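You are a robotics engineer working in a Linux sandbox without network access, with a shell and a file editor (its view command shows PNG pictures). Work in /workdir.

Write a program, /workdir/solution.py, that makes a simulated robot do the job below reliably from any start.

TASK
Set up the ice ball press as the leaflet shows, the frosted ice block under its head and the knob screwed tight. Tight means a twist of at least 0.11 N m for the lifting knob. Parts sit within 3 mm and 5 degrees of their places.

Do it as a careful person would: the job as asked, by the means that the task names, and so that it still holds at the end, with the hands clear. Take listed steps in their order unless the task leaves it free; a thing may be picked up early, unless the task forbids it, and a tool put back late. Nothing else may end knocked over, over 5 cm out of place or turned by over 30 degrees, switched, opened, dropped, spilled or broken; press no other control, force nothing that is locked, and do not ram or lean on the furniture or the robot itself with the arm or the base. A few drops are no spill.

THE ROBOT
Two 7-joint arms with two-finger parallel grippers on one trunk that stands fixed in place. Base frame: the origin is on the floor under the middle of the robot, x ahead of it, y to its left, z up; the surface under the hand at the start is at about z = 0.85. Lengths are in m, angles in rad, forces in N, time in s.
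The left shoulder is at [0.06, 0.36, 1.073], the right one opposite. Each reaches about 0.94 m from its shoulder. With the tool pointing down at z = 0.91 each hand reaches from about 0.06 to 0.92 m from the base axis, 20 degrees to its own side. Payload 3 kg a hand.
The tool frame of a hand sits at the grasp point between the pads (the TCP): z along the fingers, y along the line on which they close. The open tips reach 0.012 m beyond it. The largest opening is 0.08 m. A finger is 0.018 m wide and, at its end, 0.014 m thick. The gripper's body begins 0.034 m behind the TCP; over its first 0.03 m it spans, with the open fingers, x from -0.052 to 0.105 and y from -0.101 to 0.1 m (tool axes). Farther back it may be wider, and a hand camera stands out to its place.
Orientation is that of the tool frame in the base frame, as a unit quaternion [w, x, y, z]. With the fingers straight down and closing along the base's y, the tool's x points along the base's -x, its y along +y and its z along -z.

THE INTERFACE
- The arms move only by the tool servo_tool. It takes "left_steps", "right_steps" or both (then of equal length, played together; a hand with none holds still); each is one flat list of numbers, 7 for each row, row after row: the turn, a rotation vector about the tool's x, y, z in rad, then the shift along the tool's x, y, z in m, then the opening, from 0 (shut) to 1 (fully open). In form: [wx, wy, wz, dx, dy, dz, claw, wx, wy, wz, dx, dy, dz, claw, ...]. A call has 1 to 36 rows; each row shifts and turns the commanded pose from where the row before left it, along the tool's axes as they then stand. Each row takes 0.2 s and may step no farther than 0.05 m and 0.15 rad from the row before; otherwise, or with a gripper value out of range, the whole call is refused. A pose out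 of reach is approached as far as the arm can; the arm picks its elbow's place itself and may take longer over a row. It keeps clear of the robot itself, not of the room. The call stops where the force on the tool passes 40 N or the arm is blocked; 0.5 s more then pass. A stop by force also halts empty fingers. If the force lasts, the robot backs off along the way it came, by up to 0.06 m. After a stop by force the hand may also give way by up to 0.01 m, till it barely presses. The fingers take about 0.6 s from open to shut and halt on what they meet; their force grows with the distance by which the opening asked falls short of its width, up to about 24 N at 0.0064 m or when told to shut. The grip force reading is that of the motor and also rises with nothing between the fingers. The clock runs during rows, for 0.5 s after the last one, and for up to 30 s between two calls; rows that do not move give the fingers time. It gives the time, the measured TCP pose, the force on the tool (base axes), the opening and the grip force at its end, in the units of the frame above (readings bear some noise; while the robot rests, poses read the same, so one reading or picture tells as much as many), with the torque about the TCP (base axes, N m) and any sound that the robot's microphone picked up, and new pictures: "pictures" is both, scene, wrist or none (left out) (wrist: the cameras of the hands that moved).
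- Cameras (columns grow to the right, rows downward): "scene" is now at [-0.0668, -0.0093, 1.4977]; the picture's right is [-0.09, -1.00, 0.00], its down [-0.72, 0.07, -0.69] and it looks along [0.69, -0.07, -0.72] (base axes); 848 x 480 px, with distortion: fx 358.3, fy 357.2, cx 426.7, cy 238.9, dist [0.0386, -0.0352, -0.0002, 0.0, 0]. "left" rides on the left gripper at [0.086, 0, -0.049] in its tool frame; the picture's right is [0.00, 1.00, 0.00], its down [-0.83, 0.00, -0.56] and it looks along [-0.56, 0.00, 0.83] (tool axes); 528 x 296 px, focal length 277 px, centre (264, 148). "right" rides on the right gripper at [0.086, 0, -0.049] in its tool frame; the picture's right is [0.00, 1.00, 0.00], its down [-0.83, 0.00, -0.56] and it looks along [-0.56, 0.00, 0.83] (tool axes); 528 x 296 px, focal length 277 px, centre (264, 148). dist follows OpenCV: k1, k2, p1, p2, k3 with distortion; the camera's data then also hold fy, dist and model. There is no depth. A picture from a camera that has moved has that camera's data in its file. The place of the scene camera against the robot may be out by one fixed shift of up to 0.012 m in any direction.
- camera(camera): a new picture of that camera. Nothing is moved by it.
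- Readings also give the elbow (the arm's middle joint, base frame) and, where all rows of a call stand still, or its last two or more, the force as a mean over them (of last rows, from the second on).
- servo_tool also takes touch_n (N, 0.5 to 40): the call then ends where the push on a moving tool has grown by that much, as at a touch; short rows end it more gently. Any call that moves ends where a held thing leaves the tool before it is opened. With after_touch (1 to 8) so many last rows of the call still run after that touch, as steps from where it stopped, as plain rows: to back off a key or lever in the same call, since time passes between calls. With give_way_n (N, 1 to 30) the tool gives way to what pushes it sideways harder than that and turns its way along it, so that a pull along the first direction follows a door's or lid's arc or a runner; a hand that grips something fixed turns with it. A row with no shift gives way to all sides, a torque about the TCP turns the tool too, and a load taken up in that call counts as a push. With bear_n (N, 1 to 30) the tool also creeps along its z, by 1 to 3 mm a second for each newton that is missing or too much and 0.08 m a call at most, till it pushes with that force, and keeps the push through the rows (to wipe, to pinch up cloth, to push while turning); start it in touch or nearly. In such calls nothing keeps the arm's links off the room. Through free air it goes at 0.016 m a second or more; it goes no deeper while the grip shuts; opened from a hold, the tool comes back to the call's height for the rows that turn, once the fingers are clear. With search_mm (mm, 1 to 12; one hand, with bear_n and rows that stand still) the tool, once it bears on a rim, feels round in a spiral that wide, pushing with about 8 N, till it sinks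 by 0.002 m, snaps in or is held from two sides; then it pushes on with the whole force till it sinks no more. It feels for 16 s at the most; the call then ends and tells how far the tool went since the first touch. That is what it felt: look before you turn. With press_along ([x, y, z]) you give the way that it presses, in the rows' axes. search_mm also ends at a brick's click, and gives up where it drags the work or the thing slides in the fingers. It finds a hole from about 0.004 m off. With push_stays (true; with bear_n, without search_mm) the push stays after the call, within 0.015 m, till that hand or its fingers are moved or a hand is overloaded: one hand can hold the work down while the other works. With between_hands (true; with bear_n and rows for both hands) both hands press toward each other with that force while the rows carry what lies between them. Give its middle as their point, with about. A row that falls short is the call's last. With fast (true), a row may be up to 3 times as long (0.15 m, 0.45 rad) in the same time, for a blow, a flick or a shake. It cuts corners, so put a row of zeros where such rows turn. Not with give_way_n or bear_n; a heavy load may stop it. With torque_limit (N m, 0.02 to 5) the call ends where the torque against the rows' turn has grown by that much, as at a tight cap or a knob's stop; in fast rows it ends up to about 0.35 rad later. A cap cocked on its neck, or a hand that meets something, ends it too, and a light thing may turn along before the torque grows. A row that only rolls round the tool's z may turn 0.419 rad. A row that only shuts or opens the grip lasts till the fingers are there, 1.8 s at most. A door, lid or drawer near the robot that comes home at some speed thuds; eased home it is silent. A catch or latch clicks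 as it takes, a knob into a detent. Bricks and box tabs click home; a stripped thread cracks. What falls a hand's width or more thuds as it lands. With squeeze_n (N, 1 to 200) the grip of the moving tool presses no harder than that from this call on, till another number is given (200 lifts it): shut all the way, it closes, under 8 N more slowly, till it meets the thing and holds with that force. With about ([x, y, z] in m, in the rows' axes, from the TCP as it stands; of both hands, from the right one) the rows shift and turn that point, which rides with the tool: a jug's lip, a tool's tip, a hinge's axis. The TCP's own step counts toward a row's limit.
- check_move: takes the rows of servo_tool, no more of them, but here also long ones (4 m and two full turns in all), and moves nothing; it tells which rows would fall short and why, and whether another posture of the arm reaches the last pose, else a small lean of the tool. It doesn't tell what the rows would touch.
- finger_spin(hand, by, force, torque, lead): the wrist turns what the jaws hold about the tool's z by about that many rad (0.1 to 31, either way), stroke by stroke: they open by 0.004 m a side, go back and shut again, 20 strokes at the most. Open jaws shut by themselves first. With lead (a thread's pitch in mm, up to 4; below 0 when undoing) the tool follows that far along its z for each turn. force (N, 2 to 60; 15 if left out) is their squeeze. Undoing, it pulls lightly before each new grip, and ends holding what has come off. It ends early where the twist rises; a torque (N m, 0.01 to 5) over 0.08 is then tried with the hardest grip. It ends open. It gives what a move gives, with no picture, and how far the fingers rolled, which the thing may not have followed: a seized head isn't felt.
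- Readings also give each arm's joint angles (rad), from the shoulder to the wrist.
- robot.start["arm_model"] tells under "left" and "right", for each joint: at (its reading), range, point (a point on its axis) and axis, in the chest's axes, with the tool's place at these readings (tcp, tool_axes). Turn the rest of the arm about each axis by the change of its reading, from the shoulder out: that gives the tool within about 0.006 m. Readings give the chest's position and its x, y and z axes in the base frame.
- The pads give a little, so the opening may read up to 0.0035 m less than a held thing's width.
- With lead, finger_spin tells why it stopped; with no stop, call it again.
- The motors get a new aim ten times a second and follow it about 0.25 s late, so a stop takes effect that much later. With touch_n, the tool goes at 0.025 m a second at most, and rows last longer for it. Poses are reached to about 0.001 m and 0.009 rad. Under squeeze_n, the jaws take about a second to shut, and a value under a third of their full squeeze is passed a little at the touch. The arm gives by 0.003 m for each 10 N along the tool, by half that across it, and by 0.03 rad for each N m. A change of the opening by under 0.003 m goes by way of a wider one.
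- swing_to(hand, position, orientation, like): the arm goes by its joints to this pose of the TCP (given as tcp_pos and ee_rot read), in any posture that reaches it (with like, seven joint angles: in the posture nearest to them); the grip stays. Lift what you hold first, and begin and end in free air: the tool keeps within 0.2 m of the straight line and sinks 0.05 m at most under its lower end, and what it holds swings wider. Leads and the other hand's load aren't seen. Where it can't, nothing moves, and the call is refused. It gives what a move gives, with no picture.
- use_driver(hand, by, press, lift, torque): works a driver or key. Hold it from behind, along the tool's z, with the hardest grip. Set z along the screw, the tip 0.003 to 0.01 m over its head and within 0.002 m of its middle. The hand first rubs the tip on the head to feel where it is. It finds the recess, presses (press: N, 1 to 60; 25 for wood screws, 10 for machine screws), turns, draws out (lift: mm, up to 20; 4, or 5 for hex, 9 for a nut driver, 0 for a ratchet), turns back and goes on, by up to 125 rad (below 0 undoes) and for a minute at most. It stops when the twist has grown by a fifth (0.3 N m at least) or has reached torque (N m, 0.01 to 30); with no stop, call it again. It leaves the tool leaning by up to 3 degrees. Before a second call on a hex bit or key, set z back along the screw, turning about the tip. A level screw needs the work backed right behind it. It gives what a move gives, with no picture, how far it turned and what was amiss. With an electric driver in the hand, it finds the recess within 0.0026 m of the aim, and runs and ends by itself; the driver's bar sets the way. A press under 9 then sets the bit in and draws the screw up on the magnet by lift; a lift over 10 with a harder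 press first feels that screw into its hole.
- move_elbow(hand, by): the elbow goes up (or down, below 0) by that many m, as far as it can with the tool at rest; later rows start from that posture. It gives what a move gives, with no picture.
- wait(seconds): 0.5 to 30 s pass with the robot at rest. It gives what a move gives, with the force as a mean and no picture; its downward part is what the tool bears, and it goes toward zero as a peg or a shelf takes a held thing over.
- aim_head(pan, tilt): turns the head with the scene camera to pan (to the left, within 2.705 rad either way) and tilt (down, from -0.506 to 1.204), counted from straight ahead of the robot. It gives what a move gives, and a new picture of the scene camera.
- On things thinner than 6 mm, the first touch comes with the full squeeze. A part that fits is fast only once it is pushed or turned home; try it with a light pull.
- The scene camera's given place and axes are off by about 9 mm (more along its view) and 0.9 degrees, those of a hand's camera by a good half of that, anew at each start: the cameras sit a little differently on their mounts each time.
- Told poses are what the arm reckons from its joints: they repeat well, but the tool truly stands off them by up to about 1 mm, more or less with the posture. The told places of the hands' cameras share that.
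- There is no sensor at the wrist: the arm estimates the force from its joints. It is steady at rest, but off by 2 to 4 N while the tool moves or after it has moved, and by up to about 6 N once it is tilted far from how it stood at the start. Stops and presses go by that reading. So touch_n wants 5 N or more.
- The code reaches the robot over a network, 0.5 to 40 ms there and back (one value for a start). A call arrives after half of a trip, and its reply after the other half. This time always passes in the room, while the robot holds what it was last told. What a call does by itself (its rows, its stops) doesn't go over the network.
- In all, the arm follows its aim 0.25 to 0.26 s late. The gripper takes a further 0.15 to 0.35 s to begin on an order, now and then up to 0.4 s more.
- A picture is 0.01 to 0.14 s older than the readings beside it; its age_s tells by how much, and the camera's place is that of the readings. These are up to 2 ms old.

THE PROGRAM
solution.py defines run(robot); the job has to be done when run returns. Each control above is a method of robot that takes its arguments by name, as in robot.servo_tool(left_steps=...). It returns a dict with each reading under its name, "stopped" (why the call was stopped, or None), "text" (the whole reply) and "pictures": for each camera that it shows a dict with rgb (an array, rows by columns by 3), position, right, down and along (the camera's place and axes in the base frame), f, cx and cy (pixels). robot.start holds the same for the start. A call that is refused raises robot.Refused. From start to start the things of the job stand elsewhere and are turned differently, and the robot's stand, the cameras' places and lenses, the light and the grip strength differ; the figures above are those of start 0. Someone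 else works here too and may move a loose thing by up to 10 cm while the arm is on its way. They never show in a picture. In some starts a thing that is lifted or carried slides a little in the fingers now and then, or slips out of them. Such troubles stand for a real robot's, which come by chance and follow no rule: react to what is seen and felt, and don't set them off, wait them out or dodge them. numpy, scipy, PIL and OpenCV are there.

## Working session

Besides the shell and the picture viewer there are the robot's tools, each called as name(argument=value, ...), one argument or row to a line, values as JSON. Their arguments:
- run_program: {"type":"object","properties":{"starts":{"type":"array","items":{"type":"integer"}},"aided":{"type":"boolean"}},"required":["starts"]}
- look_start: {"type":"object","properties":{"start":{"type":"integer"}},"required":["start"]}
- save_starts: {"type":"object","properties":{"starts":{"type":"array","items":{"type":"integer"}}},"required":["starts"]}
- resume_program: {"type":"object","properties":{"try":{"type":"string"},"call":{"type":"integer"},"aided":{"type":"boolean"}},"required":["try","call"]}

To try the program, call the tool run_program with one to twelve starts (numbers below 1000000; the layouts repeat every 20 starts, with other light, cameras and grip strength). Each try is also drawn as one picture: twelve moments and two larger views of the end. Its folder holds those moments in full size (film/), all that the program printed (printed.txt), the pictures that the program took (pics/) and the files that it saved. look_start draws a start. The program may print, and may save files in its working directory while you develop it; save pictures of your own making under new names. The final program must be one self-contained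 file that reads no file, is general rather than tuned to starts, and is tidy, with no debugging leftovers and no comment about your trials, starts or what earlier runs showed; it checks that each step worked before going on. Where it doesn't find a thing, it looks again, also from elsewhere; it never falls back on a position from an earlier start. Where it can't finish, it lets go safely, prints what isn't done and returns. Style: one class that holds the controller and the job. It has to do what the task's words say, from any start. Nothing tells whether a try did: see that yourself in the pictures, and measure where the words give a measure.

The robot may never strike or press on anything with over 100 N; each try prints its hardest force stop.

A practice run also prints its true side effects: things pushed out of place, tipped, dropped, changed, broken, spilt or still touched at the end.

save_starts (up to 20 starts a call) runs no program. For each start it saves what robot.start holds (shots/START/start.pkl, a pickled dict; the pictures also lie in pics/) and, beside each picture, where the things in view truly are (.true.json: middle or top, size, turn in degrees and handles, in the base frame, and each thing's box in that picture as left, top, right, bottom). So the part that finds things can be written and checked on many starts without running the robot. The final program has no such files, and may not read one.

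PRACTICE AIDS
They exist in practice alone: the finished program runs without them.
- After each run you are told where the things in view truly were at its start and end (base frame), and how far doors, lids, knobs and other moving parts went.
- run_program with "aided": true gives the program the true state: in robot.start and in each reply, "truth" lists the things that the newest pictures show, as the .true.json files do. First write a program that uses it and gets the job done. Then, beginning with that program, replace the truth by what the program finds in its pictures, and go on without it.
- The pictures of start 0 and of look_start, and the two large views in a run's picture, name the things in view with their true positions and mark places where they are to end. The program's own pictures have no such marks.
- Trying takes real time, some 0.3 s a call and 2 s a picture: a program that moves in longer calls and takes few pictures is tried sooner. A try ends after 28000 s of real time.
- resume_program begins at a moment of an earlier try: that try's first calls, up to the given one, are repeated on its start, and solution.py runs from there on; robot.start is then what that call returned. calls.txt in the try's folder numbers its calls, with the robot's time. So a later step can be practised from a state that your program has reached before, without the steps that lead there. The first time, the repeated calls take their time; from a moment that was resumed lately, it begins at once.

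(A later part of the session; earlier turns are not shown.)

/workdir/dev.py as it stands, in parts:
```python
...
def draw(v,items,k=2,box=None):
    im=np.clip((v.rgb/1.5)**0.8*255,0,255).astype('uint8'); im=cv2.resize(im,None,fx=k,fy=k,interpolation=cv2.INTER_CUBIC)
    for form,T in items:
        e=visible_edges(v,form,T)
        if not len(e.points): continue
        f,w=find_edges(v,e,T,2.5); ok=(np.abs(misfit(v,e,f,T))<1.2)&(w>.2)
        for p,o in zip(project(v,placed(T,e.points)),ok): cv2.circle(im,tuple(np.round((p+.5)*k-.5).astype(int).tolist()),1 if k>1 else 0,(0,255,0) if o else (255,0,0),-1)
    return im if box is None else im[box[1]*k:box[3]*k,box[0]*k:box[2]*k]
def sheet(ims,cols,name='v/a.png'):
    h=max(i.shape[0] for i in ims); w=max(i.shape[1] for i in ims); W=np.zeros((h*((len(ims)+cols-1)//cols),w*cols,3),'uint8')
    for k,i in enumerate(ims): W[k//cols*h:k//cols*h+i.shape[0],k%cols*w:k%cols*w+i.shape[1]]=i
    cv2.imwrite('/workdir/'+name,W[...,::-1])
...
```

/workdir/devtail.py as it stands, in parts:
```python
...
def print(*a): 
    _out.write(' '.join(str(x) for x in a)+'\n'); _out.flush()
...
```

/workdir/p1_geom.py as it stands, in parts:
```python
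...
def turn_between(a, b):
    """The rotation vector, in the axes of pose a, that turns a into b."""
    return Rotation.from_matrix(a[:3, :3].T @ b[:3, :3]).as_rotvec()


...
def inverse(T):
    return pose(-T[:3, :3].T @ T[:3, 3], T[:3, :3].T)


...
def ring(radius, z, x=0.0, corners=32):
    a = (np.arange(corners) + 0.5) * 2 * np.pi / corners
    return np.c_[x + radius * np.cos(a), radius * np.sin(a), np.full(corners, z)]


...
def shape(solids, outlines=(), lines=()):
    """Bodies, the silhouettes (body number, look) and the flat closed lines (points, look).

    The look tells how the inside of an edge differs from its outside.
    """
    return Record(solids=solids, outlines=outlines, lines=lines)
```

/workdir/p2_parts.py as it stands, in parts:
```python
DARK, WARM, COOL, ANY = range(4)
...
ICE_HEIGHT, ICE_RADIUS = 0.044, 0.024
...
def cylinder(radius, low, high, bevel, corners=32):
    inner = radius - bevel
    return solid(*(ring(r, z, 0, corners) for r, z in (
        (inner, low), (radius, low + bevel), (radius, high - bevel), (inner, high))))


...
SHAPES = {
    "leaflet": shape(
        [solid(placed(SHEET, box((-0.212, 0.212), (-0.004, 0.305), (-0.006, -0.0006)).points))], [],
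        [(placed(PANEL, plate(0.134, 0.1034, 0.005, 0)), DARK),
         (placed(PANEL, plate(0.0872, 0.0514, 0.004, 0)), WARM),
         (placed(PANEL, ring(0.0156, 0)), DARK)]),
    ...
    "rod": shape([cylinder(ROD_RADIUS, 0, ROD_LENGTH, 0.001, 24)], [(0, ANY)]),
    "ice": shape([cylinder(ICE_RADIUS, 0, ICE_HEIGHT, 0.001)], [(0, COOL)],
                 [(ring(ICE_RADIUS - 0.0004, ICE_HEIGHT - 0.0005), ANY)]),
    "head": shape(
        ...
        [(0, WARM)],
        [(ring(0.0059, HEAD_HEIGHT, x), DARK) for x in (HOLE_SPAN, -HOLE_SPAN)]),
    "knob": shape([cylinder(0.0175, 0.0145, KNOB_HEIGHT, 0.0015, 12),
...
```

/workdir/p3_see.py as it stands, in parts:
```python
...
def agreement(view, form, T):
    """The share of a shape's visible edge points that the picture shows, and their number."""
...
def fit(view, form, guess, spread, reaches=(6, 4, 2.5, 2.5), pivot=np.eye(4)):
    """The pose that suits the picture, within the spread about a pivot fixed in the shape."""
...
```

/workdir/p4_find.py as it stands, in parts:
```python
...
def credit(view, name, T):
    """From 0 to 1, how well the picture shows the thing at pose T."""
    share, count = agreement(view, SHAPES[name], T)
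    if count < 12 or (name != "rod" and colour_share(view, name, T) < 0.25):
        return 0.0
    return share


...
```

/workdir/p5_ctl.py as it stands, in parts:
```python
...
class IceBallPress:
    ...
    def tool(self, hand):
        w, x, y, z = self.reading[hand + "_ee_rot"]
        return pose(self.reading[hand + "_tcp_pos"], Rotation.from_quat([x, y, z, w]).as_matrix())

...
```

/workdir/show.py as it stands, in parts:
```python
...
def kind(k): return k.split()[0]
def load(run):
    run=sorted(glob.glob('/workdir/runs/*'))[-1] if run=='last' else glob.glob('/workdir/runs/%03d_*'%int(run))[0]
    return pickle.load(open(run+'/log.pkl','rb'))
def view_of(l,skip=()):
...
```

```bash
cd /workdir && cat p5_ctl.py
```

```text
# ---------------------------------------------------------------- the robot and its job

HANDS = {"left": 1, "right": -1}
TABLE = 0.85
TIGHTENING = 0.25        # N m, safely over the 0.11 that counts as tight


def kind(key):
    return key.split()[0]


def azimuth(hand, position):
    """The direction from a hand's shoulder to a point."""
    return np.arctan2(position[1] - 0.36 * HANDS[hand], position[0] - 0.06)


def wrist_turn(hand, T):
    """How far a hand pose turns the last joint from the middle of its range."""
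    return wrapped(heading(T) - azimuth(hand, T[:3, 3]) + 0.78 * HANDS[hand])


def between(hand, a, b, share):
    """The hand pose part of the way from a to b, turning the way that the wrist can."""
    turns = [wrist_turn(hand, T) + azimuth(hand, T[:3, 3]) for T in (a, b)]
    swing = turns[1] - turns[0]
    unswung = pose(axes=turn((0, 0, -swing)) @ b[:3, :3])
    axes = turn((0, 0, share * swing)) @ a[:3, :3] @ turn(share * turn_between(a, unswung))
    return pose(a[:3, 3] + share * (b[:3, 3] - a[:3, 3]), axes)


class IceBallPress:
    """The controller of both arms, and the steps of the job. A step that fails raises
    RuntimeError; the job then puts things in order and tries it again."""

    def __init__(self, robot):
        self.robot = robot
        self.reading = robot.start
        self.aim = {hand: self.tool(hand) for hand in HANDS}
        self.opening = {hand: FULL_OPENING for hand in HANDS}
        self.held = {hand: None for hand in HANDS}
        self.mount = {camera: np.eye(4) for camera in ("scene", *HANDS)}
        self.table = TABLE
        self.things = {}
        self.fitted = []

    # ------------------------------------------------------------ moving

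    def tool(self, hand):
        w, x, y, z = self.reading[hand + "_ee_rot"]
        return pose(self.reading[hand + "_tcp_pos"], Rotation.from_quat([x, y, z, w]).as_matrix())

    def width(self, hand):
        return self.reading[hand + "_grip_width"]

    def servo(self, hand, poses, **options):
        """Takes the hand through the poses; tells why it was stopped, if it was."""
        for first in range(0, len(poses), 36):
            rows = []
            for T in poses[first:first + 36]:
                rows += [*turn_between(self.aim[hand], T), *placed(inverse(self.aim[hand]), T[:3, 3]),
                         self.opening[hand] / FULL_OPENING]
                self.aim[hand] = T
            steps = {hand + "_steps": [round(float(value), 7) for value in rows]}
            self.reading = self.robot.servo_tool(**steps, **options)
            lag = np.linalg.norm(self.tool(hand)[:3, 3] - self.aim[hand][:3, 3])
            if self.reading["stopped"] or lag > 0.004:
                self.aim[hand] = self.tool(hand)
            self.check_hold(hand)
            if self.reading["stopped"]:
                return self.reading["stopped"]
        return None

    def move(self, hand, target, **options):
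        """A straight move with a gentle start and stop."""
        start = self.aim[hand]
        distance = np.linalg.norm(target[:3, 3] - start[:3, 3])
        angle = 2 * np.linalg.norm(turn_between(start, between(hand, start, target, 0.5)))
        if "touch_n" in options:
            count = int(max(distance / 0.004, angle / 0.05)) + 1
            shares = np.arange(1, count + 1) / count
        else:
            count = int(max(distance / (0.02 if self.held[hand] else 0.03), angle / 0.09)) + 1
            shares = np.arange(1, count + 1) / count
            shares = shares * shares * (3 - 2 * shares)
        return self.servo(hand, [between(hand, start, target, s) for s in shares], **options)

    def go(self, hand, target):
        """A move through free air, which has to arrive."""
        stopped = self.move(hand, target)
        if stopped or np.linalg.norm(self.tool(hand)[:3, 3] - target[:3, 3]) > 0.01:
            raise RuntimeError(f"the {hand} hand did not get through: {stopped}")

    def settle(self, hand, target, point=(0, 0, 0), tolerance=0.0004):
        """Trims the aim till a point of the tool stands where the target pose has it."""
        for _ in range(8):
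            miss = placed(target, point) - placed(self.tool(hand), point)
            if np.linalg.norm(miss[:2]) < tolerance and abs(miss[2]) < 0.001:
                return
            self.move(hand, shifted(self.aim[hand], 0.7 * miss))

    def set_jaws(self, hand, opening):
        self.opening[hand] = opening
        self.servo(hand, [self.aim[hand]] * 2)

    def check_hold(self, hand):
        load = self.held[hand]
        if load and self.width(hand) < GRIPS[kind(load.key)].width - 0.005:
            self.held[hand] = None
            raise RuntimeError(f"the {load.key} slipped out of the fingers")

    def clearances(self, hand, T, opening, skip=()):
        """The gaps between each thing and the hand, with its load, at pose T."""
        boxes = HAND_BOXES + finger_boxes(opening)
        load = self.held[hand]
        if load:
            cloud = placed(inverse(load.grip), CLOUDS[kind(load.key)])
            boxes = boxes + [np.c_[cloud.min(0), cloud.max(0)]]
        return np.array([gap(boxes, T, placed(at, CLOUDS[kind(key)]))
                         for key, at in self.things.items() if key not in skip] or [1.0])

    def strain(self, hand, T, opening, skip=()):
        """How unsuitable a hand pose is: near things, far out, or near the wrist's limit."""
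        near = np.maximum(0.02 - self.clearances(hand, T, opening, skip), 0) / 0.004
        reach = np.hypot(T[0, 3] - 0.06, T[1, 3] - 0.36 * HANDS[hand])
        corners = placed(T, [(0, 0.1, -0.034), (0, -0.1, -0.034), (0.105, 0, -0.037)])
        aside = np.abs(placed(inverse(self.things["leaflet"]), corners)[:, 0]) - 0.27
        aside = np.maximum(aside, 0)[corners[:, 2] < self.table + 0.075].sum()
        return (np.sum(near ** 2) + 60 * aside + 2 * reach + (max(reach - 0.72, 0) / 0.02) ** 2
                + (max(abs(wrist_turn(hand, T)) - 2.2, 0) / 0.08) ** 2
                + 0.25 * wrapped(heading(T) + 0.3 * HANDS[hand]) ** 2)

    def travel(self, hand, target):
        """Goes to a pose above the things: straight if the way is free, else over them."""
        start, opening = self.aim[hand], self.width(hand)
        needed = np.minimum(0.025, np.minimum(self.clearances(hand, start, opening),
                                              self.clearances(hand, target, opening)) - 0.002)

        def free(a, b):
            return all((self.clearances(hand, between(hand, a, b, share), opening) > needed).all()
                       for share in np.linspace(0, 1, int(apart(a, b) / 0.03) + 8))

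        load = self.held[hand]
        lowest = self.table + (0.065 + load.grip[2, 3] if load else 0.13)
        if apart(start, target) < 0.03:
            lowest = self.table
        for height in np.arange(lowest, lowest + 0.3, 0.02):
            a, b = (raised(T, max(height - T[2, 3], 0)) for T in (start, target))
            if free(a, b):
                break
        for T in (a, b, target):
            if not np.allclose(T, self.aim[hand], atol=1e-4):
                self.go(hand, T)

    def park(self, hand):
        spot = hand_pose((0.38, 0.33 * HANDS[hand], 1.17), 0)
        if apart(self.aim[hand], spot) > 0.02:
            self.travel(hand, spot)

    def make_room(self, hand):
        for other in HANDS:
            if other != hand:
                self.park(other)

    # ------------------------------------------------------------ looking

    def look(self, camera):
        self.reading = self.robot.wait(seconds=0.5)
        view = make_view(self.robot.camera(camera=camera)["pictures"][camera])
        view.hand = camera
        if camera in HANDS:
            self.check_hold(camera)
            view.tool = pose(self.tool(camera)[:3, 3], view.told[:3, :3] @ CAMERA[:3, :3].T)
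            view.told, view.opening = view.tool @ CAMERA, self.width(camera)
        view.camera = view.told @ self.mount[camera]
        return view

    def cover(self, view, *wanted):
        """Notes in a view all that may hide the wanted things."""
        covering = dict(self.things)
        view.covers = []
        if view.hand in HANDS:
            view.covers = [(box(*sides), view.tool) for sides in finger_boxes(view.opening)]
            load = self.held[view.hand]
            if load:
                covering[load.key] = view.tool @ inverse(load.grip)
        view.covers += [(body, T) for key, T in covering.items() if key not in wanted
                        for body in SHAPES[kind(key)].solids]
        return view

    def note(self, key, T):
        """Records where a thing stands; what stands in it goes along."""
        riders = {"base": self.fitted,
                  "holder": [rod for rod in ("rod 1", "rod 2") if rod not in self.fitted]}
        before = self.things.get(key)
        if before is not None and SYMMETRY[kind(key)]:
            twist = yaw_of(before) - yaw_of(T)
            T = T @ upright(0, 0, 0, twist - wrapped(twist, SYMMETRY[kind(key)]))
        for rider in riders.get(key, ()):
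            if rider in self.things:
                self.things[rider] = T @ inverse(before) @ self.things[rider]
        self.things[key] = T

    def survey(self, names):
        """Finds things with the head's camera, with both hands out of the way."""
        for hand in HANDS:
            self.park(hand)
        names = list(names)
        for pan, tilt in ((None, None), (0.0, 0.85), (0.2, 0.75), (-0.2, 0.95)):
            if pan is not None:
                self.reading = self.robot.aim_head(pan=pan, tilt=tilt)
            view = self.look("scene")
            for name in list(names):
                if name == "leaflet":
                    T = search(view, name, self.table, within_reach)
                elif "leaflet" in self.things:
                    T = self.search_surface(view, name)
                else:
                    break
                if T is not None:
                    self.note(name, T)
                    names.remove(name)
            if not names:
                return view
        raise RuntimeError("cannot find the " + ", ".join(names))

    def search_surface(self, view, name):
        return search(view, name, self.table,
                      lambda T: before_leaflet(view, self.things["leaflet"], T))

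    def sight(self, view, name, radius=0.012):
        """Measures a standing thing in a hand's picture, where it was or anywhere in view."""
        self.cover(view, name)
        T, score = refine(view, name, self.things[name], radius, 0.15)
        if score < 0.8:
            view.covers = [(body, at) for body, at in view.covers if at is view.tool]
            elsewhere = self.search_surface(view, name)
            if elsewhere is not None and credit(view, name, elsewhere) > score:
                T, score = elsewhere, credit(view, name, elsewhere)
        if score >= GOOD:
            self.note(name, T)
        return score >= GOOD

    def calibrate(self, hand):
        """Finds how the hand's camera sits on its mount, from views round the press base."""
        self.make_room(hand)
        views = []
        for yaw, pitch, distance in ((0, 0, 0.24), (-0.8, 0, 0.17), (0, 0.25, 0.18),
                                     (0.3, -0.25, 0.19), (1.1, 0, 0.17)):
            base = self.things["base"]
            T = hand_pose((0, 0, 0), -HANDS[hand] * yaw, pitch)
            lens = T @ CAMERA
            T = shifted(T, placed(base, (0, 0, BLOCK_TOP)) - distance * lens[:3, 2] - lens[:3, 3])
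            while self.clearances(hand, T, FULL_OPENING).min() < (0.02 if views else 0.05):
                T = shifted(T, -0.01 * lens[:3, 2])
            self.travel(hand, T)
            view = self.look(hand)
            if not self.sight(view, "base", 0.012 if views else 0.04):
                raise RuntimeError("cannot make out the base from near by")
            if views and apart(base, self.things["base"]) > 0.015:
                raise RuntimeError("the base was moved")
            views.append((self.cover(view, "base"), self.things["base"]))
        mount, base = fit_mount(views)
        self.mount[hand] = mount
        self.table = base[2, 3]
        self.note("base", base)

    def take_stock(self):
        """Finds all things, and makes the cameras agree on where they are."""
        names = ("leaflet", "base", "holder", "ice", "head", "knob")
        view = self.survey(names)
        seen = self.things["base"]
        for rod, side in (("rod 1", 1), ("rod 2", -1)):
            self.things[rod] = self.things["holder"] @ pose((side * HOLDER_SPAN, 0, HOLDER_FOOT))
        self.calibrate("left")
        shift = self.things["base"][:3, 3] - seen[:3, 3]
        self.mount["scene"] = inverse(view.told) @ shifted(view.camera, shift)
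        for name in names:
            if name != "base":
                self.note(name, shifted(self.things[name], shift))
        self.calibrate("right")

    # ------------------------------------------------------------ taking and placing

    def variants(self, name, T):
        """The poses that a part's symmetry makes equal to T."""
        step = SYMMETRY[name] or np.pi / 12
        return [T @ upright(0, 0, 0, yaw) for yaw in np.arange(0, 2 * np.pi - 0.01, step)]

    def plan_grasp(self, key, hands):
        """The best hand, and the variant of the part's pose that it takes square on."""
        name = kind(key)
        grip = hand_pose((0, 0, GRIPS[name].height), 0)
        options = [(hand, T) for hand in hands for T in self.variants(name, self.things[key])]
        hand, T = min(options, key=lambda option: self.strain(
            option[0], option[1] @ grip, GRIPS[name].opening, skip=(key,)))
        return hand, T, grip

    def fetch(self, key):
        """Looks at a part from above till it is sure of its place, grips it and lifts it."""
        name = kind(key)
        landmark = "holder" if name == "rod" else name
        hand, T, grip = self.plan_grasp(key, HANDS)
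        self.make_room(hand)
        self.set_jaws(hand, GRIPS[name].opening)
        for _ in range(6):
            self.travel(hand, raised(T @ grip, 0.04 if name == "rod" else 0.07))
            if not self.sight(self.look(hand), landmark):
                self.survey([landmark])
            before = T @ grip
            hand, T, grip = self.plan_grasp(key, [hand])
            if apart(before, T @ grip) < 0.004 and abs(wrapped(heading(before) - heading(T @ grip))) < 0.3:
                break
        else:
            raise RuntimeError(f"cannot get a steady sight of the {key}")
        if self.move(hand, T @ grip, touch_n=7):
            raise RuntimeError(f"the hand met something on its way to the {key}")
        self.settle(hand, T @ grip, tolerance=0.0007)
        self.set_jaws(hand, 0.0)
        if abs(self.width(hand) - GRIPS[name].width) > 0.003:
            raise RuntimeError(f"the fingers missed the {key}")
        grip[::2, 3] = placed(inverse(T), self.tool(hand)[:3, 3])[::2]
        self.held[hand] = Record(key=key, grip=grip)
        del self.things[key]
        self.gauge(self.look(hand))
        self.go(hand, raised(self.aim[hand], 0.04 if name == "rod" else 0.02))
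        self.gauge(self.look(hand))
        return hand

    def gauge(self, view):
        """Measures how the part sits in the fingers."""
        load = self.held[view.hand]
        name = kind(load.key)
        self.cover(view, load.key)
        spread = (0.001, 0.0003, 0.001, 0.002, 0.005, 0) if name == "rod" else (0.003, 0.0005, 0.003, 0.003, 0.03, 0.005)
        T = fit(view, SHAPES[name], view.tool @ inverse(load.grip), spread, (8, 5, 3, 2.5), load.grip)
        if credit(view, name, T) > 0.5:
            load.grip = inverse(T) @ view.tool

    def seat_of(self, key):
        """Where a part belongs, and how far above that it first meets the press."""
        base = self.things["base"]
        head = SEAT + ICE_HEIGHT - HEAD_RECESS
        if key == "ice":
            return base @ pose((0, 0, SEAT)), BLOCK_TOP - SEAT
        if key == "head":
            return base @ pose((0, 0, head)), HOLE_FOOT + ROD_LENGTH - head
        if key == "knob":
            return self.things["head"] @ pose((0, 0, HEAD_HEIGHT)), STUD_TOP - HEAD_HEIGHT
        side = 1 if key == "rod 1" else -1
        return base @ pose((side * HOLE_SPAN, 0, HOLE_FOOT)), BLOCK_TOP - HOLE_FOOT

    def insert(self, hand):
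        """Carries the held part over its place and lowers it by touch till it sits."""
        load = self.held[hand]
        key, name = load.key, kind(load.key)
        seat, entry = self.seat_of(key)
        yaws = (0, np.pi) if name in ("ice", "head") else (np.pi / 2, -np.pi / 2)
        yaw = min(yaws, key=lambda yaw: self.strain(
            hand, seat @ upright(0, 0, entry + 0.1, yaw) @ load.grip, self.width(hand)))

        def over(height):
            return self.seat_of(key)[0] @ upright(0, 0, height, yaw) @ load.grip

        self.travel(hand, over(0.105 if name == "ice" else entry + 0.02))
        view = self.look(hand)
        self.gauge(view)
        if name != "head" and not self.sight(view, "head" if name == "knob" else "base"):
            raise RuntimeError("cannot make out the press")
        rest = 0.0085 if name == "knob" else 0.0
        for attempt in range(4):
            self.go(hand, over(entry + 0.003))
            self.settle(hand, over(entry + 0.003), inverse(load.grip)[:3, 3])
            self.move(hand, raised(self.aim[hand], -entry - 0.008), touch_n=6)
            height = (self.tool(hand) @ inverse(load.grip))[2, 3] - self.seat_of(key)[0][2, 3]
            print(key, "height", round(height * 1000, 1))
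            if height > rest + 0.0015 and attempt > 0:
                self.servo(hand, [self.aim[hand]] * 2, bear_n=10, search_mm=4)
                self.aim[hand] = self.tool(hand)
                self.move(hand, raised(self.aim[hand], -entry - 0.008), touch_n=6)
                height = (self.tool(hand) @ inverse(load.grip))[2, 3] - self.seat_of(key)[0][2, 3]
                print(key, "searched", round(height * 1000, 1))
            if height < rest + 0.0015:
                return
            self.gauge(self.look(hand))
        raise RuntimeError(f"the {key} does not go in")

    def let_go(self, hand):
        load, self.held[hand] = self.held[hand], None
        self.things[load.key] = self.seat_of(load.key)[0]
        self.fitted.append(load.key)
        self.set_jaws(hand, min(GRIPS[kind(load.key)].width + 0.02, FULL_OPENING))
        self.go(hand, raised(self.aim[hand], 0.07))

    def screw_down(self, hand):
        load, self.held[hand] = self.held[hand], None
        for _ in range(4):
            self.reading = self.robot.finger_spin(hand=hand, by=25, lead=THREAD_PITCH, torque=TIGHTENING)
            self.aim[hand] = self.tool(hand)
            print(self.reading["stopped"], self.reading["fingers rolled"])
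            if self.reading["stopped"]:
                break
        self.held[hand] = load

    def run(self):
        self.take_stock()
        for key in ("rod 1", "rod 2", "ice", "head", "knob"):
            hand = self.fetch(key)
            self.insert(hand)
            if key == "knob":
                self.screw_down(hand)
            self.let_go(hand)
            self.look(hand)


def run(robot):
    IceBallPress(robot).run()
```

```bash
cd /workdir && cat devtail.py show.py dev.py; ls runs
```

```text
# ---- development logging (not part of the final program)
import pickle as _pk, traceback as _tb
_NAMES={'ice press base':'base','guide rod':'rod','frosted ice block':'ice','press head':'head','lifting knob':'knob','rod holder':'holder'}
_out=open('dev.txt','w'); _pics=[]; _state={'truth':None,'n':0,'prev':{}}
_print=print
def print(*a): 
    _out.write(' '.join(str(x) for x in a)+'\n'); _out.flush()
def _mm(v): return np.round(np.array(v)*1000,1).tolist()
class _Robot:
    def __init__(s,r): s._r=r; s.start=r.start; s.Refused=r.Refused
    def __getattr__(s,n):
        def f(**kw):
            r=getattr(s._r,n)(**kw); _state['n']+=1
            extra=[x[:150] for x in r['text'].split('\n') if not x.startswith(('left','right','chest','head','time','taken','fingers rolled','strokes')) and 'changed by as much' not in x]
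            if extra: print('  [%d %s t=%s]'%(_state['n'],n,r.get('time')),extra)
            if n=='camera':
                _state['truth']=r.get('truth'); _pics.append(dict(call=_state['n'],hand=kw['camera'],pic=r['pictures'][kw['camera']],truth=r.get('truth'),read=_state.get('read'),fits=[],tag=''))
            else: _state['read']={k:v for k,v in r.items() if k not in ('pictures','truth','text')}
            return r
        return f
def _vs(name,T):
    c=[t for t in _state['truth'] or [] if _NAMES.get(t['name'])==name]
    if not c: return ''
    mid=placed(T,(0,0,{'base':.028,'rod':.055,'ice':.022,'head':.0265,'knob':.015,'holder':.015}[name]))
    t=min(c,key=lambda t:np.linalg.norm(mid-t['centre']))
    dy=np.degrees(wrapped(yaw_of(T)-np.radians(t['yaw']+90*(name=='holder')),SYMMETRY[name])) if SYMMETRY[name] else 0
    return 'err %s %.1f tilt %.1f/%s'%(_mm(mid-t['centre']),dy,np.degrees(tilt_of(T)),t['tilt'])
def _wrap(name,after):
    f=getattr(IceBallPress,name)
    def g(self,*a,**k):
        r=f(self,*a,**k); after(self,r,*a); return r
    setattr(IceBallPress,name,g)
def _look(s,v,cam): _pics[-1].update(told=v.told,camera=v.camera,things=dict(s.things),tool=getattr(v,'tool',None),opening=getattr(v,'opening',None),held=s.held.get(cam) and (s.held[cam].key,s.held[cam].grip.copy()))
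def _sight(s,ok,v,name,*a):
    T=s.things[name]; s.cover(v,name); _pics[-1]['fits'].append((name,T)); _pics[-1]['tag']+=' sight '+name
    print('#%d'%(len(_pics)-1),v.hand[0],'sight',name,ok,'%.2f'%credit(v,kind(name),T),_vs(kind(name),T))
def _gauge(s,r,v,*a):
    l=s.held[v.hand]; T=v.tool@inverse(l.grip); _pics[-1]['fits'].append((l.key,T)); _pics[-1]['tag']+=' gauge '+l.key; s.cover(v,l.key)
    print('#%d'%(len(_pics)-1),v.hand[0],'gauge',l.key,'%.2f'%credit(v,kind(l.key),T),'grip',_mm(l.grip[:3,3]),_vs(kind(l.key),T))
_wrap('look',_look); _wrap('sight',_sight); _wrap('gauge',_gauge)
_wrap('calibrate',lambda s,r,h:print('calibrated',h,_mm(s.mount[h][:3,3]),'table',_mm(s.table),_vs('base',s.things['base'])))
def run(robot):
    try: IceBallPress(_Robot(robot)).run()
    except Exception: print(_tb.format_exc()[-700:]); _print('EXC',_tb.format_exc()[-150:])
    finally: _pk.dump(_pics,open('log.pkl','wb'))
exec(open('/workdir/dev.py').read())
def kind(k): return k.split()[0]
def load(run):
    run=sorted(glob.glob('/workdir/runs/*'))[-1] if run=='last' else glob.glob('/workdir/runs/%03d_*'%int(run))[0]
    return pickle.load(open(run+'/log.pkl','rb'))
def view_of(l,skip=()):
    v=make_view(l['pic']); v.hand=l['hand']
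    if 'camera' in l:
        v.camera,v.told,v.tool,v.opening=l['camera'],l['told'],l['tool'],l['opening']
        if v.tool is not None: v.covers=[(box(*s),v.tool) for s in finger_boxes(v.opening)]
        th=dict(l['things'])
        if l['held']: th[l['held'][0]]=v.tool@inverse(l['held'][1])
        v.covers+=[(b,T) for k,T in th.items() if k not in skip for b in SHAPES[kind(k)].solids]
    return v
if __name__=='__main__' and len(sys.argv)>2 and sys.argv[0].endswith('show.py'):
    L=load(sys.argv[1]); k=int(sys.argv[3]) if len(sys.argv)>3 else 1; bx=eval(sys.argv[4]) if len(sys.argv)>4 else None
    ims=[]
    for i in eval(sys.argv[2]):
        l=L[i]; v=view_of(l,[n for n,_ in l['fits']])
        im=draw(v,[(SHAPES[kind(n)],T) for n,T in l['fits']],k,bx if l['hand']!='scene' else (160,90,688,386)).copy()
        cv2.putText(im,f"{i}{l['tag']}",(3,12),0,.45,(255,255,0)); ims.append(im)
    sheet(ims,max(1,1600//ims[0].shape[1]))
import pickle,sys,glob,json,time
for f in ('p1_geom.py','p2_parts.py','p3_see.py','p4_find.py'): exec(open('/workdir/'+f).read())
np.set_printoptions(suppress=True,precision=4,linewidth=200)
def draw(v,items,k=2,box=None):
    im=np.clip((v.rgb/1.5)**0.8*255,0,255).astype('uint8'); im=cv2.resize(im,None,fx=k,fy=k,interpolation=cv2.INTER_CUBIC)
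    for form,T in items:
        e=visible_edges(v,form,T)
        if not len(e.points): continue
        f,w=find_edges(v,e,T,2.5); ok=(np.abs(misfit(v,e,f,T))<1.2)&(w>.2)
        for p,o in zip(project(v,placed(T,e.points)),ok): cv2.circle(im,tuple(np.round((p+.5)*k-.5).astype(int).tolist()),1 if k>1 else 0,(0,255,0) if o else (255,0,0),-1)
    return im if box is None else im[box[1]*k:box[3]*k,box[0]*k:box[2]*k]
def sheet(ims,cols,name='v/a.png'):
    h=max(i.shape[0] for i in ims); w=max(i.shape[1] for i in ims); W=np.zeros((h*((len(ims)+cols-1)//cols),w*cols,3),'uint8')
    for k,i in enumerate(ims): W[k//cols*h:k//cols*h+i.shape[0],k%cols*w:k%cols*w+i.shape[1]]=i
    cv2.imwrite('/workdir/'+name,W[...,::-1])
NAMES={'ice press base':'base','guide rod':'rod','frosted ice block':'ice','press head':'head','lifting knob':'knob','rod holder':'holder','leaflet':'leaflet'}
def truth_poses(things):
    out=[]
    for t in things:
        n=NAMES.get(t['name'])
        if n:
            T=upright(*t['centre'][:2],t['centre'][2]-t['size'][2]/2,np.radians(t['yaw']))
            if n=='leaflet': T=upright(*t['centre'][:2],.85,np.radians(t['yaw']))@pose((0,-.097,0))
            if n=='holder': T=T@upright(0,0,0,np.pi/2)
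            out.append((n,T))
    return out
def shot(s,c):
    d=pickle.load(open(f'/workdir/shots/{s}/start.pkl','rb'))
    return make_view(d['pictures'][c]),truth_poses(json.load(open(f'/workdir/shots/{s}/pics/000_{c}.true.json'))['things'])
003_start0
004_start0
005_start0
006_start0
007_start0
008_start0
009_start0
010_start0
011_start1
```

```bash
cd /workdir && cat runs/011_start1/dev.txt; ls runs/011_start1; head -30 runs/011_start1/calls.txt; cat shots/1/pics/000_scene.true.json | head -c 2500
```

```text
#1 l sight base True 0.98 err [0.9, 1.7, -0.6] -0.2 tilt 0.0/0
#2 l sight base True 0.99 err [-0.7, 2.4, -0.2] -0.2 tilt 0.0/0
#3 l sight base True 0.97 err [0.6, 1.7, -0.5] -0.2 tilt 0.0/0
#4 l sight base True 0.94 err [1.2, 1.6, -0.4] 0.0 tilt 0.0/0
#5 l sight base True 0.95 err [1.2, 0.1, 0.1] -0.1 tilt 0.0/0
calibrated left [-1.4, -2.5, -0.3] table 849.2 err [-0.6, 0.5, -0.8] 0.5 tilt 0.0/0
#6 r sight base True 0.99 err [-7.2, -2.4, 3.9] 0.3 tilt 0.0/0
#7 r sight base True 0.95 err [-7.1, 3.2, 5.2] 0.4 tilt 0.0/0
#8 r sight base True 0.99 err [-6.1, -2.2, 6.5] 0.4 tilt 0.0/0
#9 r sight base True 0.97 err [-8.1, -4.7, 3.5] 0.3 tilt 0.0/0
#10 r sight base True 0.99 err [-2.2, -6.8, 5.4] 0.3 tilt 0.0/0
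calibrated right [1.4, 1.3, 8.7] table 849.1 err [-1.1, 0.0, -0.9] 0.6 tilt 0.0/0
#11 l sight holder True 1.00 err [-0.4, 0.2, -0.4] 0.7 tilt 0.0/0
#12 l gauge rod 1 0.90 grip [0.1, -0.2, 93.9] err [-0.1, 0.4, -0.4] 0.0 tilt 0.3/0
#13 l gauge rod 1 0.93 grip [0.4, -0.3, 94.1] err [-0.1, 0.7, -0.5] 0.0 tilt 0.4/0
#14 l gauge rod 1 1.00 grip [-0.5, -0.4, 94.2] err [0.5, -0.9, -1.1] 0.0 tilt 0.1/0
#14 l sight base True 0.85 err [-0.4, 0.5, -1.1] 0.7 tilt 0.0/0
rod 1 height 0.4
#16 l sight holder True 1.00 err [-1.0, -0.1, 0.1] 0.6 tilt 0.0/0
#17 l gauge rod 2 0.88 grip [-0.6, -0.2, 93.5] err [-0.6, 0.0, 0.1] 0.0 tilt 0.2/0
#18 l gauge rod 2 0.89 grip [-1.5, -0.4, 94.1] err [0.3, -0.0, -0.3] 0.0 tilt 0.2/0
#19 l gauge rod 2 0.98 grip [-2.1, -0.4, 94.8] err [0.8, -1.1, -1.0] 0.0 tilt 0.6/0
#19 l sight base True 0.96 err [-0.4, 0.3, -0.6] 0.5 tilt 0.0/0
rod 2 height -0.6
#21 r sight ice True 0.95 err [-0.7, -0.9, -0.8] 0.0 tilt 0.0/0
#22 r gauge ice 0.95 grip [0.5, 0.0, 45.2] err [-0.3, 0.3, -0.8] 0.0 tilt 1.8/0
#23 r gauge ice 0.98 grip [1.0, 0.0, 44.6] err [-1.1, 0.2, 0.3] 0.0 tilt 2.2/0
#24 r gauge ice 0.98 grip [1.0, 0.1, 44.6] err [-0.7, -0.3, -0.1] 0.0 tilt 0.4/3
#24 r sight base True 0.96 err [-0.8, -0.0, -0.8] 0.6 tilt 0.0/0
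ice height 1.4
#26 r sight head True 1.00 err [-0.7, -0.3, -0.5] -0.1 tilt 0.2/0
#27 r gauge head 0.78 grip [-0.1, 0.0, 33.9] err [-0.9, -0.4, -1.0] 0.0 tilt 0.2/0
#28 r gauge head 0.74 grip [-0.1, -0.0, 34.3] err [-0.2, 0.3, -1.5] 0.2 tilt 0.3/0
#29 r gauge head 0.80 grip [-0.3, -0.0, 34.6] err [-0.5, -0.2, -1.0] 0.4 tilt 0.2/0
head height -0.6
#31 r sight knob True 0.97 err [-1.5, -0.4, 0.1] -14.5 tilt 0.0/0
#32 r gauge knob 1.00 grip [0.7, -0.0, 25.1] err [-2.4, -0.5, 0.3] -14.4 tilt 0.9/0
#33 r gauge knob 1.00 grip [1.0, -0.0, 24.8] err [-3.0, -0.7, 1.0] -14.4 tilt 1.0/0
  [155 servo_tool t=200.8] ['stopped in row 9 (right hand): the held thing left the tool; the commanded pose is now the measured one']
~~~~~~~^^^^^^^^^^^^^^^^^^^^^^^^^^^^^^^^^^^^^^^^^^^^^^^^^^^^^^
  File "solution.py", line 676, in travel
    self.go(hand, T)
    ~~~~~~~^^^^^^^^^
  File "solution.py", line 613, in go
    stopped = self.move(hand, target)
  File "solution.py", line 609, in move
    return self.servo(hand, [between(hand, start, target, s) for s in shares], **options)
           ~~~~~~~~~~^^^^^^^^^^^^^^^^^^^^^^^^^^^^^^^^^^^^^^^^^^^^^^^^^^^^^^^^^^^^^^^^^^^^
  File "solution.py", line 592, in servo
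    self.check_hold(hand)
    ~~~~~~~~~~~~~~~^^^^^^
  File "solution.py", line 633, in check_hold
    raise RuntimeError(f"the {load.key} slipped out of the fingers")
RuntimeError: the knob slipped out of the fingers

calls.txt
dev.txt
film
film.png
log.pkl
pics
printed.txt
solution.py
1 1.9 s servo_tool
2 3.9 s servo_tool
3 4.9 s wait
4 5.0 s camera
5 8.3 s servo_tool
6 9.4 s wait
7 9.4 s camera
8 12.0 s servo_tool
9 13.1 s wait
10 13.1 s camera
11 15.8 s servo_tool
12 16.9 s wait
13 16.9 s camera
14 19.1 s servo_tool
15 20.1 s wait
16 20.1 s camera
17 22.9 s servo_tool
18 23.9 s wait
19 23.9 s camera
20 27.6 s servo_tool
21 31.8 s servo_tool
22 32.8 s wait
23 32.8 s camera
24 35.4 s servo_tool
25 36.5 s wait
26 36.5 s camera
27 39.3 s servo_tool
28 40.3 s wait
29 40.3 s camera
30 42.5 s servo_tool
{"time_s": 0.0, "things": [{"name": "ice press base", "centre": [0.602, 0.11, 0.878], "size": [0.152, 0.118, 0.056], "yaw": 1.0, "tilt": 0, "foot_top_z": [0.85, 0.906], "box": [365, 217, 415, 268]}, {"name": "guide rod", "centre": [0.527, 0.243, 0.913], "size": [0.01, 0.01, 0.11], "yaw": -87.0, "tilt": 0, "foot_top_z": [0.858, 0.968], "box": [321, 230, 333, 261]}, {"name": "guide rod", "centre": [0.587, 0.247, 0.913], "size": [0.01, 0.01, 0.11], "yaw": -87.0, "tilt": 0, "foot_top_z": [0.858, 0.968], "box": [326, 213, 337, 243]}, {"name": "frosted ice block", "centre": [0.62, -0.052, 0.872], "size": [0.048, 0.048, 0.044], "yaw": 125.0, "tilt": 0, "foot_top_z": [0.85, 0.894], "box": [447, 224, 467, 248]}, {"name": "press head", "centre": [0.616, -0.181, 0.876], "size": [0.098, 0.058, 0.053], "yaw": -31.0, "tilt": 0, "foot_top_z": [0.85, 0.903], "box": [488, 217, 527, 260]}, {"name": "lifting knob", "centre": [0.503, -0.03, 0.865], "size": [0.036, 0.036, 0.03], "yaw": 33.0, "tilt":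 0, "foot_top_z": [0.85, 0.88], "box": [440, 262, 457, 280]}, {"name": "mug", "centre": [0.498, -0.4, 0.957], "size": [0.116, 0.078, 0.095], "yaw": -120.0, "tilt": 0, "foot_top_z": [0.91, 1.005], "handles": [[0.471, -0.446, 0.965]], "box": [594, 214, 663, 272]}, {"name": "rod holder", "centre": [0.557, 0.245, 0.865], "size": [0.044, 0.11, 0.03], "yaw": -87.0, "tilt": 0, "foot_top_z": [0.85, 0.88], "box": [319, 234, 347, 276]}, {"name": "kettle lid", "centre": [0.759, -0.465, 1.125], "handles": [[0.758, -0.449, 1.148]], "moves": "turns", "axis": [1.0, 0.0, 0.0], "pivot": [0.758, -0.524, 1.125], "now": -0.0, "shut_open": [0.0, 82.0], "box": [621, 102, 672, 128]}, {"name": "kettle switch", "centre": [0.661, -0.517, 0.948], "handles": [[0.657, -0.52, 0.952]], "moves": "turns", "axis": [0.5, -0.87, 0.0], "pivot": [0.695, -0.498, 0.948], "now": 0.0, "shut_open": [0.0, 14.0], "box": [637, 195, 659, 208]}, {"name": "kettle", "centre": [0.758, -0.493, 1.024], "size": [0.219, 0.156, 0.196], "yaw": -90.0, "tilt": 0, "foot_top_z": [0.926, 1.122], "handles": [[0.758, -0.587, 1.039]], "box": [579, 117, 692, 205]}, {"name": "kettle base", "centre": [0.758, -0.462, 0.921], "size": [0.179, 0.179, 0.023], "yaw": -90.0, "tilt": 0, "foot_top_z": [0.91, 0.933], "box": [573, 170, 649, 213]}]}
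```

```bash
cd /workdir && python3 show.py 11 "[14,19,23,24,29,33]" 1 && python3 - <<'E'
import cv2
im=cv2.imread('/workdir/v/a.png'); print(im.shape)
E
```

```text
(592, 1584, 3)
```

View /workdir/v/a.png

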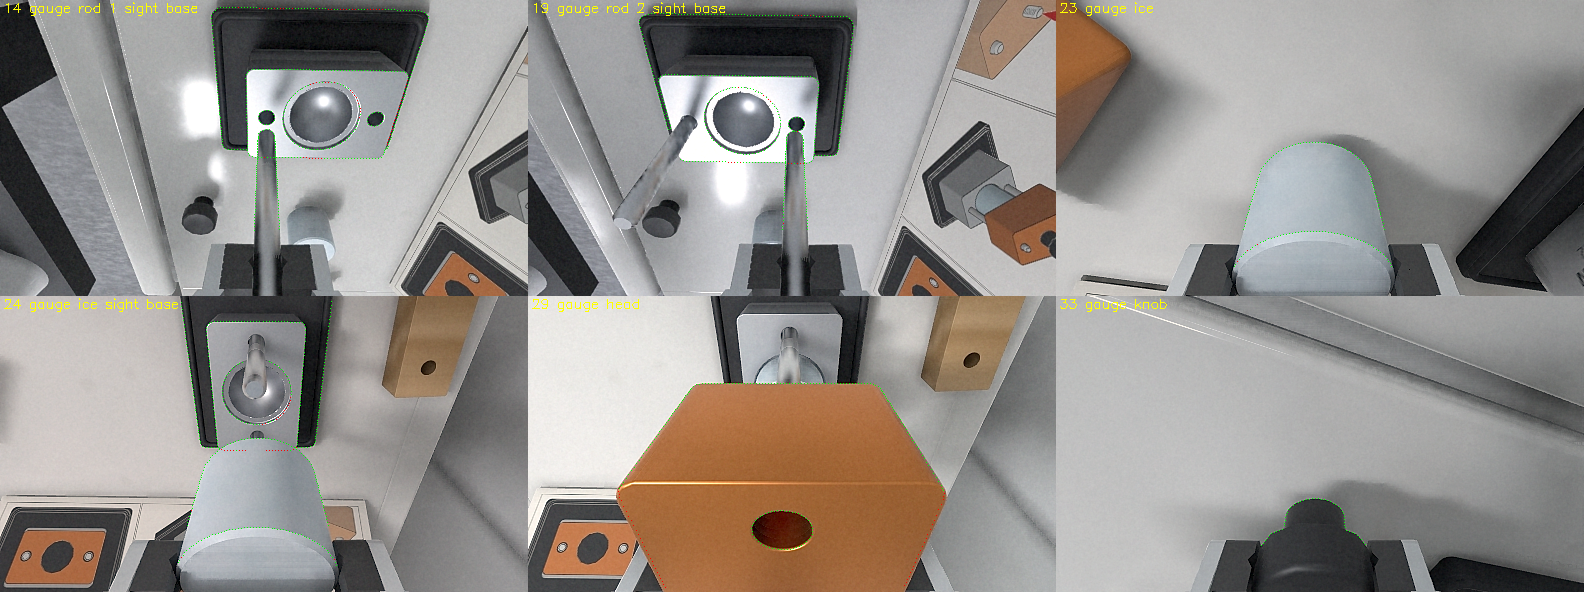

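```bash
cd /workdir && sed -i 's|"ice": shape(\[cylinder(ICE_RADIUS, 0, ICE_HEIGHT, 0.001)\], \[(0, COOL)\],|"ice": shape([cylinder(ICE_RADIUS, 0, ICE_HEIGHT, 0.0015)], [(0, COOL)],|; s|\[(ring(ICE_RADIUS - 0.0004, ICE_HEIGHT - 0.0005), ANY)\]),|[(ring(ICE_RADIUS, ICE_HEIGHT - 0.0015), ANY)]),|; s|ring(0.0059, HEAD_HEIGHT, x)|ring(0.0057, HEAD_HEIGHT, x)|' p2_parts.py && cat > t6.py <<'E'
exec(open('/workdir/show.py').read())
L=load(11); ims=[]
for i,k in ((15,'rod 1'),(20,'rod 2'),(25,'ice'),(30,'head')):
    l=L[i]; v=view_of(l,[k]); S=l['things'][k]; n=kind(k)
    T=fit(v,SHAPES[n],S,(0.001,0.001,0.003,0.01,0.01,0.1 if n=='head' else 0))
    print(k,credit(v,n,S),credit(v,n,T),(inverse(S)@T)[:3,3]*1000,np.degrees(turn_between(S,T)))
    ims.append(draw(v,[(SHAPES[n],T)],1))
sheet(ims,2)
for i in (22,23,24):
    l=L[i]; v=view_of(l,['ice']); g=L[22]['held'][1]
    for b in (0.001,0.0015,0.002,0.0025,0.003):
        form=shape([cylinder(ICE_RADIUS, 0, ICE_HEIGHT, b)], [(0, COOL)],[(ring(ICE_RADIUS, ICE_HEIGHT - b), ANY)])
        T=fit(v,form,v.tool@inverse(g),(0.003,0.0005,0.003,0.003,0.03,0.005),(8,5,3,2.5),g)
        print(i,b,agreement(v,form,T),(inverse(v.tool@inverse(g))@T)[:3,3]*1000,np.degrees(turn_between(v.tool@inverse(g),T)))
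E
python3 t6.py
```

```text
rod 1 0.9454545454545454 0.9814814814814815 [ 0.1946  0.119  -1.0885] [-0.0412 -0.2919 -0.    ]
rod 2 0.8181818181818182 0.9629629629629629 [ 0.0092  0.2432 -1.7012] [-0.0501 -0.2188  0.    ]
ice 0.8590604026845637 0.9328859060402684 [-0.2072  0.2289  0.4662] [-0.0141  0.0259  0.    ]
head 0.702020202020202 0.98989898989899 [-0.8201 -0.1532 -0.1541] [ 0.1217  0.044  -0.3162]
22 0.001 (np.float64(0.9801324503311258), 151) [ 1.1178 -0.1277  0.0688] [-0.1188 -1.049  -0.0067]
22 0.0015 (np.float64(0.9533333333333334), 150) [ 0.7967 -0.1323 -0.2694] [-0.1078  0.0359  0.0156]
22 0.002 (np.float64(0.94), 150) [ 0.4087 -0.1555 -0.5169] [-0.1221  1.1064  0.0073]
22 0.0025 (np.float64(0.9261744966442953), 149) [ 0.0081 -0.1424 -0.9449] [-0.1058  2.4001  0.028 ]
22 0.003 (np.float64(0.9054054054054054), 148) [-0.4248 -0.1224 -1.3079] [-0.0792  3.6875  0.0069]
23 0.001 (np.float64(0.9802631578947368), 152) [ 1.0092 -0.1876  0.4867] [-0.1893 -1.3618 -0.0117]
23 0.0015 (np.float64(0.9867549668874173), 151) [ 0.6929 -0.1845  0.1213] [-0.159  -0.2677 -0.0096]
23 0.002 (np.float64(0.9731543624161074), 149) [ 0.3542 -0.178  -0.2885] [-0.1353  0.922  -0.0025]
23 0.0025 (np.float64(0.9731543624161074), 149) [-0.0244 -0.1716 -0.7207] [-0.1159  2.1928  0.0122]
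23 0.003 (np.float64(0.9726027397260274), 146) [-0.4724 -0.1587 -1.0519] [-0.0681  3.4535  0.0148]
24 0.001 (np.float64(0.9868421052631579), 152) [ 1.0214 -0.2212  0.4067] [-0.1867 -1.3143 -0.0128]
24 0.0015 (np.float64(0.9867549668874173), 151) [ 0.7141 -0.2235  0.0574] [-0.1642 -0.2409  0.0056]
24 0.002 (np.float64(0.9731543624161074), 149) [ 0.3768 -0.2173 -0.3571] [-0.1577  0.9575  0.0165]
24 0.0025 (np.float64(0.9731543624161074), 149) [-0.0155 -0.2061 -0.7982] [-0.1182  2.2517  0.0199]
24 0.003 (np.float64(0.9931972789115646), 147) [-0.4299 -0.1961 -1.1364] [-0.0991  3.4932  0.0308]
```

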